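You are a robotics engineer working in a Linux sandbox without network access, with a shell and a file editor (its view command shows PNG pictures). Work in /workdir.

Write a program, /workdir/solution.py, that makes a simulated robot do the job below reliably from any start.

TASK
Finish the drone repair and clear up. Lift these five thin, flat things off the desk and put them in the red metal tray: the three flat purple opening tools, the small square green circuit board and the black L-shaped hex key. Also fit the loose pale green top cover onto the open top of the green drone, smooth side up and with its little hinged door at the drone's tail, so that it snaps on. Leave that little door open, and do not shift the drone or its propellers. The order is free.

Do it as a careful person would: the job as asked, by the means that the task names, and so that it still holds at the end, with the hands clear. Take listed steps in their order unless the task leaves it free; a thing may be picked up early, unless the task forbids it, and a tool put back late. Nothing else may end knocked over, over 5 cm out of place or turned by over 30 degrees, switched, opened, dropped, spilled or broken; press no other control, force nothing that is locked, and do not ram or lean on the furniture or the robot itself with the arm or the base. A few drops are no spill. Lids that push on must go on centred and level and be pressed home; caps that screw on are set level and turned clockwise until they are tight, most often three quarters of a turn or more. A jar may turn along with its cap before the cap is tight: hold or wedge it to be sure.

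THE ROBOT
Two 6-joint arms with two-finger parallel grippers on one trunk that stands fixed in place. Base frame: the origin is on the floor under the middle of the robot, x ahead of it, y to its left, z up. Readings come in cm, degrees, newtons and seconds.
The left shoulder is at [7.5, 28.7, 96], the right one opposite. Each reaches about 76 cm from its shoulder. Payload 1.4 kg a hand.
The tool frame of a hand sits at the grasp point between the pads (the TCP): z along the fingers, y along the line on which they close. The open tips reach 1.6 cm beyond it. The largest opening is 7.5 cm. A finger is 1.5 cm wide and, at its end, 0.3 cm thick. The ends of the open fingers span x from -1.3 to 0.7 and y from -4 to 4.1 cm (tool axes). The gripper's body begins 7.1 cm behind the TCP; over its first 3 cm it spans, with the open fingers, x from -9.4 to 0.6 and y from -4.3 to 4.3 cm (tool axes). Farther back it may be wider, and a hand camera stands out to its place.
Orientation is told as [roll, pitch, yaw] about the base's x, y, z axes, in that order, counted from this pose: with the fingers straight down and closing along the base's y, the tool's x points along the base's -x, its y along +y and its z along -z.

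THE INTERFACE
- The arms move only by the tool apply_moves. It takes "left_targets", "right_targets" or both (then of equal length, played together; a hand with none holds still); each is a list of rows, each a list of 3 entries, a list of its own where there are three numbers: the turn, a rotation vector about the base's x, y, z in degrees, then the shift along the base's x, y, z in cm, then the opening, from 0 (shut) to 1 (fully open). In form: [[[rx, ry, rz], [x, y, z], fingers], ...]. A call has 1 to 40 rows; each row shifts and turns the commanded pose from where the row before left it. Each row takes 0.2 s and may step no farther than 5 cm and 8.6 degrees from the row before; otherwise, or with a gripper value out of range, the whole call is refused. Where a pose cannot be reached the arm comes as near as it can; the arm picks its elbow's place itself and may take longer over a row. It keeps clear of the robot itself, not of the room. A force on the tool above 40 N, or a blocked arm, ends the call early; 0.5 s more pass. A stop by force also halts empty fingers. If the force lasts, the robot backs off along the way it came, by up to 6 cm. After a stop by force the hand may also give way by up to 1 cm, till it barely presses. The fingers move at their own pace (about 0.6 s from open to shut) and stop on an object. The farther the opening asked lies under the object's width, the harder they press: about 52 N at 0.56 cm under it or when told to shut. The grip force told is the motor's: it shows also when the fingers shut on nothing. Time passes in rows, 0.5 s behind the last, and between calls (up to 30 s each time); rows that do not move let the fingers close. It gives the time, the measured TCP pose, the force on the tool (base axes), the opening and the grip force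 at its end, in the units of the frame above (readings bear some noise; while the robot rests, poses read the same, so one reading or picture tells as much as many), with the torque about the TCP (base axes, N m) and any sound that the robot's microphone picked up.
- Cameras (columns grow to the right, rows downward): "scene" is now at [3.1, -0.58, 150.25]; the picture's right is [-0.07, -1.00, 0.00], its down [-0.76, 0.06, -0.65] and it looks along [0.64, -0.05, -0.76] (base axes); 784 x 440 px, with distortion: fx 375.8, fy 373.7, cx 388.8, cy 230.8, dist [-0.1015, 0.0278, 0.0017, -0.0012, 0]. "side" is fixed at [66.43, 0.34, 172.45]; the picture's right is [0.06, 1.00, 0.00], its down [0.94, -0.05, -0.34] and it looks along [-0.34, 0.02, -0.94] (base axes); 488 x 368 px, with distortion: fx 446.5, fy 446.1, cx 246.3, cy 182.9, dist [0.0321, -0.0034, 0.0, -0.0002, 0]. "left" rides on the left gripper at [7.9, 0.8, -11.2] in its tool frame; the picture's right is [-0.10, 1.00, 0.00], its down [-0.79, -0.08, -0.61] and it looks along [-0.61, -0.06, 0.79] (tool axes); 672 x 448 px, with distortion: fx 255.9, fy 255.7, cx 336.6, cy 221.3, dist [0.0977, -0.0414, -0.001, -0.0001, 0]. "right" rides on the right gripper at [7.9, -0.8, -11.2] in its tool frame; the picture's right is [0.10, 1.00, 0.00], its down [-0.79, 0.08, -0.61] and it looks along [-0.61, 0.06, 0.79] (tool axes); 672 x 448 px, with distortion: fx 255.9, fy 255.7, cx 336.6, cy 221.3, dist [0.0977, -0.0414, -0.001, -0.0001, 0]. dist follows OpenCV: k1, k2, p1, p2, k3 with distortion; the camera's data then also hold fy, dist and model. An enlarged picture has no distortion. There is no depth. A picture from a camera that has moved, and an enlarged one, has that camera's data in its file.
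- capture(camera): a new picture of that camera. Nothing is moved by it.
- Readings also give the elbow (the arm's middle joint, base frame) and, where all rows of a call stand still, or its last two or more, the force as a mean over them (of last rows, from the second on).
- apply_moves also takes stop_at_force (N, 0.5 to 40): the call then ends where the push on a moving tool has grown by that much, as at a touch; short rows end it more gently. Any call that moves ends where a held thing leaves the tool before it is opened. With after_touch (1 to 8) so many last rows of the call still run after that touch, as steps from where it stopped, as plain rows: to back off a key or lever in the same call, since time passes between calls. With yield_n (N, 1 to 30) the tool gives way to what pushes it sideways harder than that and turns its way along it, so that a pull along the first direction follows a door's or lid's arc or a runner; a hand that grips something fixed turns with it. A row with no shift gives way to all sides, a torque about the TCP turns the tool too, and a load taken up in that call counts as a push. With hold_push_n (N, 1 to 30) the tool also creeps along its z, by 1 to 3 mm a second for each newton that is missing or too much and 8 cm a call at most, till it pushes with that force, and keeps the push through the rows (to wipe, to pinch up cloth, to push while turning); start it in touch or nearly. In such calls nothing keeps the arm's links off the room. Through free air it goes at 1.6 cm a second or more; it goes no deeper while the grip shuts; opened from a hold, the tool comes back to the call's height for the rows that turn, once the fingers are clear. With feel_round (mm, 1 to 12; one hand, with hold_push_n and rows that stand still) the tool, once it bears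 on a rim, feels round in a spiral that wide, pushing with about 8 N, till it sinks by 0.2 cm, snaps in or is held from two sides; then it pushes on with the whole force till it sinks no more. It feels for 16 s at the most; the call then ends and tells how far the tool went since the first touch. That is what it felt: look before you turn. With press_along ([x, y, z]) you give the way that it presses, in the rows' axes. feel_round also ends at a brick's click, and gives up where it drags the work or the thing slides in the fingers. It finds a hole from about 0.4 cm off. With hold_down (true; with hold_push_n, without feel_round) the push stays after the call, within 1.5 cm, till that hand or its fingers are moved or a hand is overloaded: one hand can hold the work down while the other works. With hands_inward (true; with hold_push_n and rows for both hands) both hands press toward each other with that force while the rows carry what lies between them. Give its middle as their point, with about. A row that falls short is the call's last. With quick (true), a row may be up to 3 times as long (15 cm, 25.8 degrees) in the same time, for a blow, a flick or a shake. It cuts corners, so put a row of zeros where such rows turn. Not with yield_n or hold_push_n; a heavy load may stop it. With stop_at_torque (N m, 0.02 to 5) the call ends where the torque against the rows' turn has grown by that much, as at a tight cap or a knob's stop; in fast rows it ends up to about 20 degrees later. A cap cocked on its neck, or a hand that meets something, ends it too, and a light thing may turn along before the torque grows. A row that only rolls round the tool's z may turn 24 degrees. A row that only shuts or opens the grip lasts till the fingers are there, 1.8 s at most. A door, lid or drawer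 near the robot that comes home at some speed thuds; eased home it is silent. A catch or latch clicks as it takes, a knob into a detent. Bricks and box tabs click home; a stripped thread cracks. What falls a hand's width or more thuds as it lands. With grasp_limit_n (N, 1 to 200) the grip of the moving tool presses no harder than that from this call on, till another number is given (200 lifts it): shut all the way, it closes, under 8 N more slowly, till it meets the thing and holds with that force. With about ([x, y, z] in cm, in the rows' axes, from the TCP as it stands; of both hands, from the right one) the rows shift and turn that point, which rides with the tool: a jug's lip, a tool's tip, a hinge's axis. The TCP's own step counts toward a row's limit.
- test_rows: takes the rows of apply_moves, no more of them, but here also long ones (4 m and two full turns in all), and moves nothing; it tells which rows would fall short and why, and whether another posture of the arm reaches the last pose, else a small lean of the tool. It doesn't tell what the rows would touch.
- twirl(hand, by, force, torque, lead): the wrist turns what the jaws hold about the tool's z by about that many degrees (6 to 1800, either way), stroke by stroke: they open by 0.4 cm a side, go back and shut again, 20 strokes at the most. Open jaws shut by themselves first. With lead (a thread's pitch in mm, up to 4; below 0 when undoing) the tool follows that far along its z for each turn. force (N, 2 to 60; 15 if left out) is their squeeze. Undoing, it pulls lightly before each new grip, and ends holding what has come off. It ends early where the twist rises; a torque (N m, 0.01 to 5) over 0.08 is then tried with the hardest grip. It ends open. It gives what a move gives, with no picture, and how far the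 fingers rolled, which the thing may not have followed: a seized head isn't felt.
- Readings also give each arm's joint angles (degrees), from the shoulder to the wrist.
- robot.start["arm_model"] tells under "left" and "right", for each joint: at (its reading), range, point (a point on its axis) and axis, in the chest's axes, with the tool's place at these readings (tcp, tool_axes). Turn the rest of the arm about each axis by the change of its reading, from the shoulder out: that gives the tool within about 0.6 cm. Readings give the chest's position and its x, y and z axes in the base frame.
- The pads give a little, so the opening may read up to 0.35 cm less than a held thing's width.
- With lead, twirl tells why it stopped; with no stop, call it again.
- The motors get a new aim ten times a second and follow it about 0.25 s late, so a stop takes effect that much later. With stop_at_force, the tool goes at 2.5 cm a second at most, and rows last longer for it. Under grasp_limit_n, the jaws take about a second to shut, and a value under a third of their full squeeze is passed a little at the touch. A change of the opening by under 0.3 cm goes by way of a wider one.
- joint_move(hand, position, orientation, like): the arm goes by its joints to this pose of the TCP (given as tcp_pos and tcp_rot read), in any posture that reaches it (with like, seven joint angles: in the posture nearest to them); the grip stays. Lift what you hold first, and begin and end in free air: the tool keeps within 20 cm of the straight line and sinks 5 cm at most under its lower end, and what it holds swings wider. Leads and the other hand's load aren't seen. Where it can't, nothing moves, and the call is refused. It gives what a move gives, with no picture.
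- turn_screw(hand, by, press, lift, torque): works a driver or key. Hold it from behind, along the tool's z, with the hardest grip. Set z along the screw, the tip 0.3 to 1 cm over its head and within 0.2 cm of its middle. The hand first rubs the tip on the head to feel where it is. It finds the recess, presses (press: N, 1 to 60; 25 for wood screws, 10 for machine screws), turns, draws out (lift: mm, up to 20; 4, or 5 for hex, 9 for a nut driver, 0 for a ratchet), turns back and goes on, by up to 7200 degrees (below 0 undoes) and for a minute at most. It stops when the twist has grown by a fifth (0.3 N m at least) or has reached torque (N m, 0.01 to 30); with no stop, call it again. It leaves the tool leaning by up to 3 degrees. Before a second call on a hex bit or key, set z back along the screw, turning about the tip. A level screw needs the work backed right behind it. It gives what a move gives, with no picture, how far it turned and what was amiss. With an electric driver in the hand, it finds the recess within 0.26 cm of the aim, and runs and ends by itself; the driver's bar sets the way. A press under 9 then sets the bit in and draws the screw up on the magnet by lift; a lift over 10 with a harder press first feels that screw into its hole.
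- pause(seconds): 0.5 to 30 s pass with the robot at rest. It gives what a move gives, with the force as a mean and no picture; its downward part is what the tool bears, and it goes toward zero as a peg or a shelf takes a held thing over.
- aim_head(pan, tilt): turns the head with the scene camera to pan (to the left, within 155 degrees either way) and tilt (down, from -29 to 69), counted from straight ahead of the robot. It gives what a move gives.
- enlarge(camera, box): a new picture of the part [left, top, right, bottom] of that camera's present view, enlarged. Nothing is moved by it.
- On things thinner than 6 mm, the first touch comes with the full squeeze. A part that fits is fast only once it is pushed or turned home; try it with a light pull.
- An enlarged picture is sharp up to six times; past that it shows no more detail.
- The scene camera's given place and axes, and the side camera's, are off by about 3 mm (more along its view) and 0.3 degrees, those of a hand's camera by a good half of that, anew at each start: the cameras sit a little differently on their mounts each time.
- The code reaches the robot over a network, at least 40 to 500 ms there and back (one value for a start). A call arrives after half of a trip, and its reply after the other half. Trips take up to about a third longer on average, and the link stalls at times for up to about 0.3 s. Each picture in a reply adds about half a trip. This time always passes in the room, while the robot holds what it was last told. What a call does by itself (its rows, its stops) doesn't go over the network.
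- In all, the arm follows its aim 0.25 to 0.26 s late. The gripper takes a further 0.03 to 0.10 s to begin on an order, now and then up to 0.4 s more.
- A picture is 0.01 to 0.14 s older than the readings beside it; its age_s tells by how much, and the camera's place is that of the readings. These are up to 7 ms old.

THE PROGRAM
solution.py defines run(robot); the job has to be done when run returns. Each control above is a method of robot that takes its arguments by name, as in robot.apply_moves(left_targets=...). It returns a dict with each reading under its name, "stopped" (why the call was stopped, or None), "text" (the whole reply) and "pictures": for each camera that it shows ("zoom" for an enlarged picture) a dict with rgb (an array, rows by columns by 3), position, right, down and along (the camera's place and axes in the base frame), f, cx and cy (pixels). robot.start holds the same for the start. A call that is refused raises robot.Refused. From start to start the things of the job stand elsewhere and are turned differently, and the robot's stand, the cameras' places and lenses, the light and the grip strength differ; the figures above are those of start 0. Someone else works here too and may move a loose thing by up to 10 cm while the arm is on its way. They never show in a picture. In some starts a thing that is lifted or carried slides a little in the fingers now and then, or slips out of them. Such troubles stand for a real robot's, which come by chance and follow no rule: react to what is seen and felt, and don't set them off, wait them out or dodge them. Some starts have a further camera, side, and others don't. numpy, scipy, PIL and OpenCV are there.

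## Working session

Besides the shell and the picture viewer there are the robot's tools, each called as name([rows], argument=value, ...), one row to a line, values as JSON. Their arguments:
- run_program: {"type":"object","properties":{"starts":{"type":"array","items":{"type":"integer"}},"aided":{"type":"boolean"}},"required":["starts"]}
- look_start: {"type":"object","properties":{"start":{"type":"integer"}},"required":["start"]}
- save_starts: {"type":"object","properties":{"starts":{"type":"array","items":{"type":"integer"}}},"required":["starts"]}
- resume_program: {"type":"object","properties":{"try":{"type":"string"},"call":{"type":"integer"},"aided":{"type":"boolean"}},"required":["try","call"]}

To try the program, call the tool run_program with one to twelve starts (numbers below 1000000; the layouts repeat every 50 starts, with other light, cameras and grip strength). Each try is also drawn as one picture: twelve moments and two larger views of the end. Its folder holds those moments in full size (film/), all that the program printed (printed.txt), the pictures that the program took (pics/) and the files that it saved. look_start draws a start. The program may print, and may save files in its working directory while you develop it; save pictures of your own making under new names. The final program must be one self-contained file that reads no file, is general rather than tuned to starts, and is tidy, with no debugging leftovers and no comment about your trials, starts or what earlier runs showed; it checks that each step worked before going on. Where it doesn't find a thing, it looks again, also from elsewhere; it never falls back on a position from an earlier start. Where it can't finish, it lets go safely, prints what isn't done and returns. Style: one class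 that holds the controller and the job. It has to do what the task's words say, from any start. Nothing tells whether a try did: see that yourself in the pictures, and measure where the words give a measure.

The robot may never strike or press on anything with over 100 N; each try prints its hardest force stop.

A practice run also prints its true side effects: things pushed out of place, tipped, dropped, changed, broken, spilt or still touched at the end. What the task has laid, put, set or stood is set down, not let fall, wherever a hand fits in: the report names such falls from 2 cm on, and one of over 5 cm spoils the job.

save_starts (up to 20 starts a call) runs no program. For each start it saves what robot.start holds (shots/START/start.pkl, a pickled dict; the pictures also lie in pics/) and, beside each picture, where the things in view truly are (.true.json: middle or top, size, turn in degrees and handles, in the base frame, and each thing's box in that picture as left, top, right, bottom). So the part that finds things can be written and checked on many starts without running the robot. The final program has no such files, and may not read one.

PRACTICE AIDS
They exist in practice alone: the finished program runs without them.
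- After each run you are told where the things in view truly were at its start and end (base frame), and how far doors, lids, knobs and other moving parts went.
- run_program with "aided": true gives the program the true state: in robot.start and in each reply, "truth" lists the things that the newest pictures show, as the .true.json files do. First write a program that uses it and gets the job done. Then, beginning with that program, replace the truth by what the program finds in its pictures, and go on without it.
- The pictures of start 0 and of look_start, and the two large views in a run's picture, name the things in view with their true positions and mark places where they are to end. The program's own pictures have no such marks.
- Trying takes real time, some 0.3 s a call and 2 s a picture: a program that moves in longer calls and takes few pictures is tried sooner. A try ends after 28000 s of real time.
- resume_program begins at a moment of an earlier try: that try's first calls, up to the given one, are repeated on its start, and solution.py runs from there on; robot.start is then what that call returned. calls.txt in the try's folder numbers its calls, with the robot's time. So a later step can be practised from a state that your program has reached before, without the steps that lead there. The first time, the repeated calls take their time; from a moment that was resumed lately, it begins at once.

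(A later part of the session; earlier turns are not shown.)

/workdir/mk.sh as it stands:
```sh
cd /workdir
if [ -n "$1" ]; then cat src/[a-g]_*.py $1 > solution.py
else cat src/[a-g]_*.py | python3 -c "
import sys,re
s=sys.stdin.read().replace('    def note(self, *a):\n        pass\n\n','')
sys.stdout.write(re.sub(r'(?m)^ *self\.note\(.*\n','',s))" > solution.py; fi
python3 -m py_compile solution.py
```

```bash
cd /workdir; sh mk.sh xdbg.py; cat src/g_job.py
```

```text
# ---------------------------------------------------------------- the job

PLAY = np.array([0.23, 0.8, 0.45, 0.27, 0.26, 0.33])       # how far friction lets each joint trail
PARK = {"left": pose((20, 47, 100), DOWN), "right": pose((20, -47, 100), DOWN)}
OTHER = {"left": "right", "right": "left"}
SEAT = pose((0.91, -0.06, 3.33), euler("xyz", (-1.2, -2.4, -0.2)))     # of the cover on the drone
NEAR_SEAT = 0.9                                            # from farther off, pressing would only jam it
TRIES = 8


class DroneRepair:
    """Drives the two arms and does the job. A step that fails raises RuntimeError and is tried anew."""

    def __init__(self, robot):
        self.robot = robot
        self.setbacks = (RuntimeError, ValueError, cv2.error, robot.Refused)   # of a step, a fit or a call
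        self.state = robot.start
        self.models = {hand: make_arm(robot.start, hand) for hand in PARK}     # as the readings have them
        self.arms = dict(self.models)                          # as the cameras have them
        self.sightings = {hand: [] for hand in PARK}
        self.error = {hand: np.zeros(6) for hand in PARK}      # what the arms above leave unexplained
        self.lag = {hand: np.zeros(6) for hand in PARK}        # commanded less read joint angles
        self.gain = {}                                         # of the hands' cameras
        self.opening = {hand: FULL_OPENING for hand in PARK}
        self.held = None                                       # hand, name, width, and hold: its pose in the tool frame
        self.chart = self.edge = self.clutter = self.drone = self.tray = None
        self.loose = {}                                        # poses of the things still to move
        self.glimpses = {}                                     # where those that are not found may have been seen
        self.homes = {}                                        # where each last lay on the desk
        self.holds = {name: [] for name in THINGS}             # how the hands have taken hold of each so far
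        self.stowed = {}                                       # poses in the tray's frame
        self.snapped = False                                   # the cover was heard to snap on
        self.seated = False                                    # and was seen in its place
        self.presses_left = 0                                  # before the cover is taken off and laid on anew
        self.failures = dict.fromkeys(THINGS, 0)

    def note(self, *a):
        pass

    # ------------------------------------------------------------ moving

    def ask(self, control, **arguments):
        reply = getattr(self.robot, control)(**arguments)
        for sound in re.findall("snap|pop", str(reply.get("heard"))):
            self.snapped = sound == "snap"
        return reply

    def reading(self, hand):
        return pose(self.state[hand + "_tcp_pos"], euler("xyz", self.state[hand + "_tcp_rot"]) @ DOWN)

    def joints(self, hand):
        model = self.models[hand]
        return solve(model, self.reading(hand), np.array(self.state[hand + "_joint angles"])[model.used], -30)[0][0]

    def tool(self, hand):
        return nudged(forward(self.arms[hand], self.joints(hand))[0][0], self.error[hand])

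    def width(self, hand):
        return self.state[hand + "_grip_width"]

    def send(self, hand, poses, **options):
        """Shift the commanded pose by the steps between some poses."""
        rows = []
        for before, after in zip(poses, poses[1:]):
            step = difference(after, before)
            count = max(1, int(np.ceil(max(np.linalg.norm(step[:3]) / 4.9, np.linalg.norm(step[3:]) / 8.4))))
            shift, turn = (step / count).reshape(2, 3).tolist()
            rows += [[turn, shift, self.opening[hand] / FULL_OPENING]] * count
        for first in range(0, len(rows), 40):
            self.state = self.ask("apply_moves", **{hand + "_targets": rows[first:first + 40]}, **options)
            if self.state["stopped"]:
                self.lag[hand] = np.zeros(6)
                if "left the tool" in self.state["stopped"]:
                    self.held = None
                raise RuntimeError(f"the {hand} arm {self.state['stopped']}")

    def follow(self, hand, path, touch=False):
        """Run through rows of joint angles, leading each joint by as much as it trails."""
        start, lag = self.joints(hand), self.lag[hand]
        commands, reached = [start + lag], start
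        for joints in path:
            moving = np.abs(joints - reached) > 0.06
            lag = np.where(moving, np.sign(joints - reached) * PLAY, lag)
            reached = np.where(moving, joints, reached)
            commands.append(reached + lag)
        self.send(hand, forward(self.models[hand], np.array(commands))[0])
        end = self.joints(hand)
        trailing = commands[-1] - end
        free = np.where(np.abs(end - start) > 3 * PLAY, lag, trailing.clip(-1.3 * PLAY, 1.3 * PLAY))
        self.lag[hand] = trailing if touch else free

    def route_to(self, hand, goal, pace):
        return route(self.arms[hand], self.joints(hand), nudged(goal, -self.error[hand]), pace)

    def line(self, hand, goal, pace=2.5, touch=False):
        self.follow(hand, self.route_to(hand, goal, pace), touch)
        if np.linalg.norm(difference(goal, self.tool(hand))[:3]) > 3:
            raise RuntimeError(f"the {hand} hand has fallen short")

    def settle(self, hand, goal, tolerance=0.1):
        for _ in range(3):
            self.line(hand, goal, 1.0)
            if distance(goal, self.tool(hand)) < tolerance:
                break

    def lower(self, hand, goal, height):
        """Line up over a pose, then sink to a height above it."""
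        above = raised(goal, max(self.tool(hand)[2, 3] - goal[2, 3], height))
        if np.linalg.norm(difference(above, self.tool(hand))) > 0.3:
            self.line(hand, above)
        self.settle(hand, raised(goal, height), 0.15)

    def touch_down(self, hand, goal):
        """Set the fingertips firmly on what is there, by aiming below it; less so where the arm is short and stiff."""
        reach = np.linalg.norm((goal[:3, 3] - self.arms[hand].points[0])[:2])
        self.line(hand, raised(goal, -np.interp(reach, (24, 44), (0.6, 1.3))), 0.5, touch=True)

    def shove(self, hand, shift):
        """Shift the command itself, for a hand that bears on something and does not follow freely."""
        command = pose(shift) @ forward(self.models[hand], self.joints(hand) + self.lag[hand])[0][0]
        self.send(hand, [pose(share * shift) for share in np.linspace(0, 1, 3 + int(1.5 * np.linalg.norm(shift)))])
        self.lag[hand] = solve(self.models[hand], command, self.joints(hand), -30)[0][0] - self.joints(hand)

    def drag(self, hand, shift):
        """Move along the desk, keeping up the push on it. Gives how far the hand went."""
        start, done = self.tool(hand)[:3, 3], np.zeros(3)
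        for _ in range(3):
            if (shift - done) @ shift > 0.4 * np.linalg.norm(shift):
                self.shove(hand, shift - done)
                done = (self.tool(hand)[:3, 3] - start) * (1, 1, 0)
        return done

    def rise(self, hand, height):
        self.line(hand, raised(self.tool(hand), height), 1.5)

    def safe_way(self, hand, goal, opening=0, gently=False):
        """A hand's poses on its way to a goal, each just high enough for what is there; the drone gets a wide berth."""
        points = gripper_points(self.width(hand), max(self.width(hand), opening))
        if self.held:
            points = np.r_[points, apply(self.held.hold, THINGS[self.held.name].body)]
        margin, drone_margin = (0.6, 0.7) if gently else (1.1, 2.2)
        ceiling = np.max([*ceilings(self.relief(), [margin]), *ceilings(drone_relief(self.drone), [drone_margin])], 0)
        tools = forward(self.arms[hand], self.route_to(hand, goal, 1.0))[0]
        tools = np.array([nudged(tool, self.error[hand]) for tool in tools])
        tools[:, 2, 3] += lifts_needed([ceiling.clip(DESK + 1.5)], tools, points)[0]
        return tools

    def travel(self, hand, goal, opening=None, gently=False):
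        """Move to a pose, or as far above it as is safe."""
        self.get_bearings(hand)
        self.park(OTHER[hand])
        opening = opening or self.opening[hand]
        level = self.safe_way(hand, goal, opening, gently)[:, 2, 3].max()
        for _ in range(2):
            if level > self.tool(hand)[2, 3] + 0.3:
                self.rise(hand, level - self.tool(hand)[2, 3])
        if level > self.tool(hand)[2, 3] + 0.9:
            raise RuntimeError(f"the {hand} hand does not get high enough")
        self.opening[hand] = opening
        self.line(hand, raised(goal, max(0, level - goal[2, 3])), 1.0 if gently else 2.5 if self.held else 3.5)

    def carry(self, hand, goal):
        """Travel with a thing, keeping it low over the desk for as long as nothing is in its way."""
        way = self.safe_way(hand, goal)
        low = way[np.maximum.accumulate(way[:, 2, 3]) < way[0, 2, 3] + 1]
        if len(low) > 3:
            self.travel(hand, low[-2])
            self.note('low', self.tool(hand) @ self.held.hold)
        self.travel(hand, goal)

    def get_bearings(self, hand):
        """Before a hand first comes near anything, it learns from high up where it truly is."""
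        if not self.sightings[hand]:
            self.park(OTHER[hand])
            self.line(hand, over(self.arms[hand], np.array([self.edge + 14, PARK[hand][1, 3] / 2, DESK + 11])), 3.5)
            self.look(hand)

    def park(self, hand):
        if distance(PARK[hand], self.tool(hand)) > 8:
            if self.tool(hand)[2, 3] < DESK + 9:
                self.rise(hand, DESK + 9.5 - self.tool(hand)[2, 3])
            self.opening[hand] = FULL_OPENING
            self.line(hand, PARK[hand], 4)

    def grip(self, hand, opening, **options):
        self.opening[hand] = float(np.clip(opening, 0, FULL_OPENING))
        self.send(hand, [np.eye(4)] * 2, **options)

    # ------------------------------------------------------------ looking

    def picture(self, camera):
        return make_view(self.ask("capture", camera=camera)["pictures"][camera])

    def survey(self):
        """Map the desk with the head camera."""
        for hand in PARK:
            self.park(hand)
        self.state = self.ask("aim_head", pan=0, tilt=58)
        whole, tiles = self.picture("scene"), []
        for span, middle in product(((25, 48), (46, 72)), (-41, -14, 14, 41)):
            pixels = project(whole, [(x, middle + side, DESK) for x in span for side in (-15, 15)])
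            pixels = pixels.clip(0, whole.rgb.shape[1::-1])
            box = [int(value) for value in (*pixels.min(0), *pixels.max(0))]
            tiles.append(make_view(self.ask("enlarge", camera="scene", box=box)["pictures"]["zoom"]))
        self.chart = make_chart(tiles)
        self.edge, self.clutter = study_desk(self.chart)
        depths = MAP_CORNER[0] - MAP_CELL * np.arange(MAP_SHAPE[0]) - self.edge
        self.chart.hidden[(depths < -3) | (depths > 31)] = 1   # off the desk, or out of reach

    def look(self, hand):
        """Take a picture with a hand, and learn from it where the hand truly is."""
        for stride in (32, 20):
            view = self.picture(hand)
            mount = inverse(self.reading(hand)) @ view.pose
            view.pose = self.tool(hand) @ mount
            found = locate(view, self.chart, stride)
            if found:
                view.pose, self.gain[hand] = found
                tool, joints = view.pose @ inverse(mount), self.joints(hand)
                self.sightings[hand].append((joints, tool))
                self.arms[hand] = calibrated(self.models[hand], self.sightings[hand])
                self.error[hand] = difference(tool, forward(self.arms[hand], joints)[0][0])
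                break
            self.note('UNLOCATED', stride)
            self.state = self.ask("pause", seconds=1)
        if not self.sightings[hand]:
            raise RuntimeError(f"the {hand} camera does not recognise the desk")
        view.rgb *= self.gain[hand]
        return hiding(view, gripper_solids(self.tool(hand), self.width(hand)))

    def without_others(self, view, name, colour=None):
        """The view with the other things, or those of one colour, blanked out, so that none is taken for this one."""
        places = {**self.loose, **{other: self.tray @ place for other, place in self.stowed.items()}}
        return hiding(view, [apply(raised(place, height), THINGS[other].body * 1.05) for other, place in places.items()
                             if other != name and colour in (None, THINGS[other].colour) for height in (0, 0.4)])

    def spot(self, hand, name):
        """Find a loose thing afresh with the hand that hovers over it. Gives how far off it was."""
        view, expected = outside_tray(self.without_others(self.look(hand), name), self.tray), self.loose[name]
        if np.mean(sample(np.float32(view.hidden), project(view, apply(expected, THINGS[name].body))) == 0) < 0.35:
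            self.note('spot hidden', name)
            return 0                                           # hidden from here; the last sighting stands
        place, score = fit_thing(name, view, expected)
        if score < 0.7:
            other = find_thing(name, view, expected[:3, 3], 17, expected[2, 3] - DESK)
            place, score = other if other[1] > max(score + 0.1, 0.7) else (place, score)
        self.note('spot', name, score, place)
        if score < 0.55:
            raise RuntimeError(f"the {name} is no longer where it was")
        self.loose[name] = place
        return np.linalg.norm(apply(place, THINGS[name].body) - apply(expected, THINGS[name].body), axis=1).max()

    def check_hold(self):
        """Look at the thing in the hand, and note how it lies in the fingers."""
        held = self.held
        view, tool = self.look(held.hand), self.tool(held.hand)
        if self.width(held.hand) < max(0.12, held.width - 0.7):
            raise RuntimeError(f"the {held.name} has slipped")
        alone = view if held.name == "cover" else self.without_others(view, held.name)
        place, score = fit_thing(held.name, alone, tool @ held.hold)
        if score < 0.5:
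            slips = [pose((along, 0, 0), euler("y", droop)) for along in (-0.8, 0, 0.8) for droop in (-10, 0, 10)]
            fits = [fit_thing(held.name, alone, tool @ slip @ held.hold) for slip in slips]
            place, score = better((place, score), *[fit for fit in fits if fit[1] > score + 0.2])
        self.note('hold', held.name, score, inverse(tool @ held.hold) @ place)
        hold = inverse(tool) @ place
        if held.name != "cover":
            held.hold = hold if score > 0.6 else held.hold
        elif score > 0.4:                                      # the drone's rim behind it can mislead a single look
            held.seen = [hold] + [earlier for earlier in held.seen[:2] if distance(earlier, hold) < 0.5]
< truncated lines 273-453 >
...t") if name == "cover" or place[1, 3] > 20 else ("right", "left"):
            self.get_bearings(hand)
            plan = planner(hand, name, place) or on_desk(place) and self.plan_slide(hand, name, planner)
            if plan:
                self.note('plan', name, hand, plan)
                return changed(plan, hand=hand, place=place)
        raise RuntimeError(f"there is no way to get at the {name}")

    def aim(self, name, plan):
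        """The plan's tool pose, moved in the desk's plane to where the thing is now seen."""
        moved = self.loose[name] @ inverse(plan.place)
        goal = apply(moved, plan.tool[:3, 3] - (0, 0, TIP))
        return pose((*goal[:2], plan.tool[2, 3]), euler("z", yaw_of(moved)) @ plan.tool[:3, :3])

    def fetch(self, name):
        """Pick a thing up, first drawing it into the open if need be. Gives the plan that was used."""
        for _ in range(8):
            plan = self.plan(name)
            hand = plan.hand
            self.travel(hand, raised(plan.tool, HOVER), FULL_OPENING)
            if self.spot(hand, name) > 0.8:
                continue
            self.grip(hand, plan.opening)
            self.lower(hand, self.aim(name, plan), 2.0)
            if self.spot(hand, name) > 0.8:
                self.rise(hand, HOVER - 2.0)
                continue
            goal = self.aim(name, plan)
            self.holds[name].append(plan.hold)
            if on_desk(self.loose[name]):
                self.homes[name] = laid_flat(self.loose[name], DESK)
            self.settle(hand, raised(goal, 1.0))
            if plan.shift is None:
                self.pinch(name, plan, goal)
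                return plan
            self.slide(name, plan, goal)
        raise RuntimeError(f"the {name} could not be brought within the fingers")

    def slide(self, name, plan, goal):
        hand, shift = plan.hand, plan.shift
        if plan.cage:                                          # barely on the desk, whose friction would twist the hand
            self.line(hand, raised(goal, -0.2), 0.5, touch=True)
            self.grip(hand, plan.cage)
            self.line(hand, pose(shift) @ raised(goal, -0.2), 0.5, touch=True)
            self.grip(hand, plan.opening)
        else:
            self.touch_down(hand, goal)
            shift = self.drag(hand, shift)
        self.loose[name] = pose(shift) @ self.loose[name]
        self.withdraw(hand, HOVER)
        self.spot(hand, name)
        if name == "cover":
            self.inspect_drone(hand)

    def pinch(self, name, plan, goal):
        hand = plan.hand
        if on_desk(self.loose[name]):
            self.touch_down(hand, goal)
        else:                                                  # any lower, the fingers would catch the drone too
            self.line(hand, raised(goal, 0.25), 0.5, touch=True)
        self.note('touch', name, self.tool(hand), 'F', self.state[hand + '_force'])
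        self.grip(hand, 0, grasp_limit_n=25)
        self.note('shut', name, self.width(hand), self.tool(hand), 'F', self.state[hand + '_force'])
        if not max(0.12, plan.width - 0.7) < self.width(hand) < plan.width + 0.35:
            self.grip(hand, plan.opening)
            raise RuntimeError(f"the fingers missed the {name}")
        if name == "cover" and self.snapped:
            self.grip(hand, plan.opening)
            raise RuntimeError("the cover has snapped on under the fingers")
        hold = plan.hold.copy()                                # the fingers centre and align what they close on
        hold[[0, 2], 3] = (inverse(self.tool(hand)) @ self.aim(name, plan) @ hold)[[0, 2], 3]
        place = self.loose.pop(name)
        self.held = SimpleNamespace(hand=hand, name=name, width=plan.width, hold=hold, seen=[])
        self.check_hold()
        if not on_desk(place):
            self.lift_off_drone()
        inward = 3 * (place[0, 3] < self.edge + 4)             # away from the desk's edge
        self.travel(hand, pose((inward, 0, 1.8)) @ self.tool(hand))
        self.check_hold()

    def release(self):
        hand, self.held = self.held.hand, None
        self.grip(hand, self.width(hand) + RELEASE)
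        self.withdraw(hand, HOVER)

    def withdraw(self, hand, height):
        """Rise, and open the fingers where they have room."""
        self.rise(hand, height)
        self.travel(hand, self.tool(hand), FULL_OPENING)

    def put_back(self):
        """Lay the thing in the hand where it last lay on the desk."""
        hand, name = self.held.hand, self.held.name
        if self.width(hand) > 0.12 and not (name == "cover" and self.snapped):
            goal = self.homes[name] @ inverse(self.held.hold)
            self.travel(hand, raised(goal, 2))
            self.look(hand)
            self.lower(hand, goal, 0.2)
            self.loose[name] = self.homes[name]
        self.release()

    # ------------------------------------------------------------ the tray

    def stow(self, name):
        plan = self.fetch(name)
        hand = plan.hand
        self.carry(hand, self.short_of_drone(hand, raised(plan.end, 2.5)))
        self.check_tray()
        berths = berths_in(self.tray, self.arms[hand], heading_of(plan.end, 90) - 90 + np.array([-8, 0, 8]), 0.6)
        levels = ceilings(self.relief())
        cost, goal = best_berth(name, self.held.hold, plan.width, berths, self.tray, levels, self.pile())
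        self.note('berth', cost, goal)
        if cost == np.inf:
            raise RuntimeError(f"the {name} does not fit into the tray as it is held")
        self.travel(hand, raised(goal, 2.0), gently=True)
        self.note('gently', self.tool(hand) @ self.held.hold)
        self.lower(hand, goal, 2.0)
        self.check_tray()
        self.lower(hand, goal, 0.2)
        place = self.tool(hand) @ self.held.hold
        self.release()
        if not self.seen_in_tray(name, self.look(hand), place):
            raise RuntimeError(f"the {name} is not seen in the tray")

    def short_of_drone(self, hand, goal):
        """A place to stop at or before a pose, to which a thing can be carried low instead of over the propellers."""
        away = (self.tray - self.drone)[:3, 3] * (1, 1, 0)
        stops = [(gap, pose(gap * away / np.linalg.norm(away)) @ goal) for gap in (0, 1.5, 3, 4.5, 6)]
        stops = [(gap, stop) for gap, stop in stops if not gap or solve(self.arms[hand], stop)[1][0]]
        return min(stops, key=lambda entry: self.safe_way(hand, entry[1])[:, 2, 3].max() + 0.1 * entry[0])[1]

    def check_tray(self):
        tray, score = fit_tray(self.check_hold(), self.tray)
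        self.note('tray', score, inverse(self.tray) @ tray)
        if score < 0.4:
            raise RuntimeError("the tray is no longer where it was")
        self.tray = tray

    # ------------------------------------------------------------ the cover

    def fit_cover(self):
        if self.holds["cover"] and not self.snapped:
            self.examine_cover("left")
        if not on_desk(self.loose["cover"]):
            near = distance(self.drone @ SEAT, self.loose["cover"]) < NEAR_SEAT
            if (near or self.snapped) and self.press_cover("left"):
                return
            self.fetch("cover")
            self.put_back()
        self.inspect_drone("left")
        plan = self.fetch("cover")
        if on_desk(plan.end @ plan.hold):                      # it lay the wrong way for the drone
            self.homes["cover"] = plan.end @ plan.hold
            self.put_back()
            plan = self.fetch("cover")
        hand, seat = plan.hand, plan.end @ plan.hold
        if on_desk(seat):
            raise RuntimeError("the cover cannot be brought to the drone as it is held")
        self.presses_left = 2
        self.travel(hand, raised(seat @ inverse(self.held.hold), 3))
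        self.check_drone()
        self.lower(hand, seat @ inverse(self.held.hold), 1.6)
        self.check_drone()
        self.creep(hand, seat @ inverse(self.held.hold))
        if self.tool(hand)[2, 2] < -0.95:                      # slanting fingers would shove the drone along
            self.push_home(hand, 0.8)
        self.release()
        if not self.press_cover(hand):
            raise RuntimeError("the cover has not snapped on")

    def examine_cover(self, hand):
        """Find how the cover has come to lie."""
        above = apply(raised(self.loose["cover"], HOVER + 2), (-1, 0, 0))
        self.travel(hand, over(self.arms[hand], above), FULL_OPENING)
        place, score = fit_fallen_cover([self.chart, self.look(hand)], self.loose["cover"])
        self.note('examined', score, place, inverse(self.drone @ SEAT) @ place)
        if score < 0.35:
            raise RuntimeError("the cover is no longer where it was")
        self.loose["cover"] = place

    def look_past_cover(self):
        view = self.check_hold()
        return hiding(view, [apply(self.tool(self.held.hand) @ self.held.hold, THINGS["cover"].body)])

    def check_drone(self):
        shown = arms_shown(self.look_past_cover(), self.drone)
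        self.note('arms', shown)
        if shown < 0.4:
            raise RuntimeError("the drone is no longer where it was")

    def lift_off_drone(self):
        """Raise the cover a little, and let go again if the fingers have caught the drone too."""
        hand = self.held.hand
        start = self.tool(hand)
        self.rise(hand, 1.2)
        view = self.look_past_cover()
        self.note('lifted', arms_shown(view, raised(self.drone, 1.2)), arms_shown(view, self.drone))
        if arms_shown(view, self.drone) < min(0.85, 2 * arms_shown(view, raised(self.drone, 1.2))):
            self.creep(hand, start)
            self.release()
            raise RuntimeError("the drone came up with its cover")

    def creep(self, hand, goal):
        """Sink to a pose in small steps, steering all the while; a joint that had to turn back would stick."""
        self.line(hand, raised(goal, 1.0), 0.5)
        for _ in range(12):
            *aside, below = (goal - self.tool(hand))[:3, 3]
            centred = np.linalg.norm(aside) < 0.15
            if self.snapped or below > (-0.15 if centred else 0.1):
                break
            sinking = 0.2 if centred or below < -0.6 else 0.05
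            self.shove(hand, np.r_[np.clip(0.6 * np.array(aside), -0.2, 0.2), -sinking])

    def inspect_drone(self, hand):
        self.travel(hand, over(self.arms[hand], self.drone[:3, 3] + (0, 0, 9)), FULL_OPENING)
        drone, score = fit_drone([self.look(hand)], self.drone, NEARLY_LEVEL)
        self.note('drone', score, drone)
        if score < 0.5:
            raise RuntimeError("the drone is no longer where it was")
        self.drone = drone

    def push_home(self, hand, depth, shift=None):
        """Push down little by little until the cover snaps, by so much at the most; and rub it along, if told to."""
        start = self.tool(hand)[:3, 3]
        for _ in range(round(depth / 0.2)):
            rest = np.zeros(3) if shift is None else (start + shift - self.tool(hand)[:3, 3]) * (1, 1, 0)
            if not self.snapped:
                self.shove(hand, np.clip(0.7 * rest, -0.25, 0.25) - (0, 0, 0.2))
                self.note('down', self.snapped, (self.tool(hand)[:3, 3] - start) @ self.drone[:3, :3])

    def press_cover(self, hand):
        """Whether the cover is fast in its seat; if it only lies there, it is first pressed home from above."""
        seat, middle = self.drone @ SEAT, (-0.3, 0, 1.2)
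        self.travel(hand, over(self.arms[hand], apply(raised(seat, HOVER - 1), middle)))
        place = self.cover_on_drone(hand)
        while not self.snapped and self.presses_left and distance(seat, place) < NEAR_SEAT:
            self.presses_left -= 1
            shift = (apply(seat, middle) - apply(place, middle)) * (1, 1, 0)
            self.grip(hand, 1.5)
            self.lower(hand, over(self.arms[hand], apply(seat, middle) - shift), 0.5)
            self.push_home(hand, 0.8)
            self.push_home(hand, 1.6, shift)
            self.withdraw(hand, HOVER - 1)
            place = self.cover_on_drone(hand)
        self.seated = self.snapped and distance(seat, place) < 1.2
        return self.seated

    def cover_on_drone(self, hand):
        """Where the cover is seen to lie on the drone."""
        view, seat = self.look(hand), self.drone @ SEAT
        place, score = better(*[fit_cover([view], seat @ pose(shift), NEARLY_LEVEL)
                                for shift in ((0, 0, 0), (0.5, 0, 0), (-0.5, 0, 0), (0, 0.5, 0), (0, -0.5, 0))])
        self.note('seated', score, self.snapped, inverse(seat) @ place)
        if score < 0.35:
            raise RuntimeError("the cover is not seen on the drone")
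        return place

    # ------------------------------------------------------------ the whole job

    def next_thing(self):
        """A thing that has slipped is sought at once. Next come those in the open, to make room for the others."""
        def difficulty(name):
            if name not in self.loose:
                return self.failures[name] // 2, -1 if self.holds[name] else 3
            if name == "cover":
                return self.failures[name] // 2, 2
            return self.failures[name] // 2, int(not self.pinches("right", name, self.loose[name]))

        return min((name for name in self.missing() if self.failures[name] < TRIES), key=difficulty, default=None)

    def work(self):
        """Deal with one thing after another."""
        while name := self.next_thing():
            self.failures[name] += 1
            if name not in self.loose:
                self.failures[name] += 2
                self.search(name)
            if name == "cover":
                self.fit_cover()
            elif name in self.loose:
                self.stow(name)
            self.loose.pop(name, None)

    def clear_hands(self):
        """Let go safely of whatever is held, and take both hands out of the way."""
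        for _ in range(3):
            try:
                if self.held:
                    self.put_back()
                for hand in PARK:
                    self.park(hand)
                return
            except self.setbacks as setback:
                print("Setback:", setback)

    def run(self):
        for _ in range(3 * TRIES):
            try:
                self.take_stock()
                if not self.next_thing():
                    break
                self.work()
            except self.setbacks as setback:
                print("Setback:", setback)
                self.note('SETBACK', setback)
            finally:
                self.clear_hands()
        for name in self.missing():
            print(f"Not done: the {name} is not", "on the drone." if name == "cover" else "in the tray.")
        if not self.missing():
            print("Done: the five things are in the tray and the cover is on the drone.")


def run(robot):
    DroneRepair(robot).run()
```

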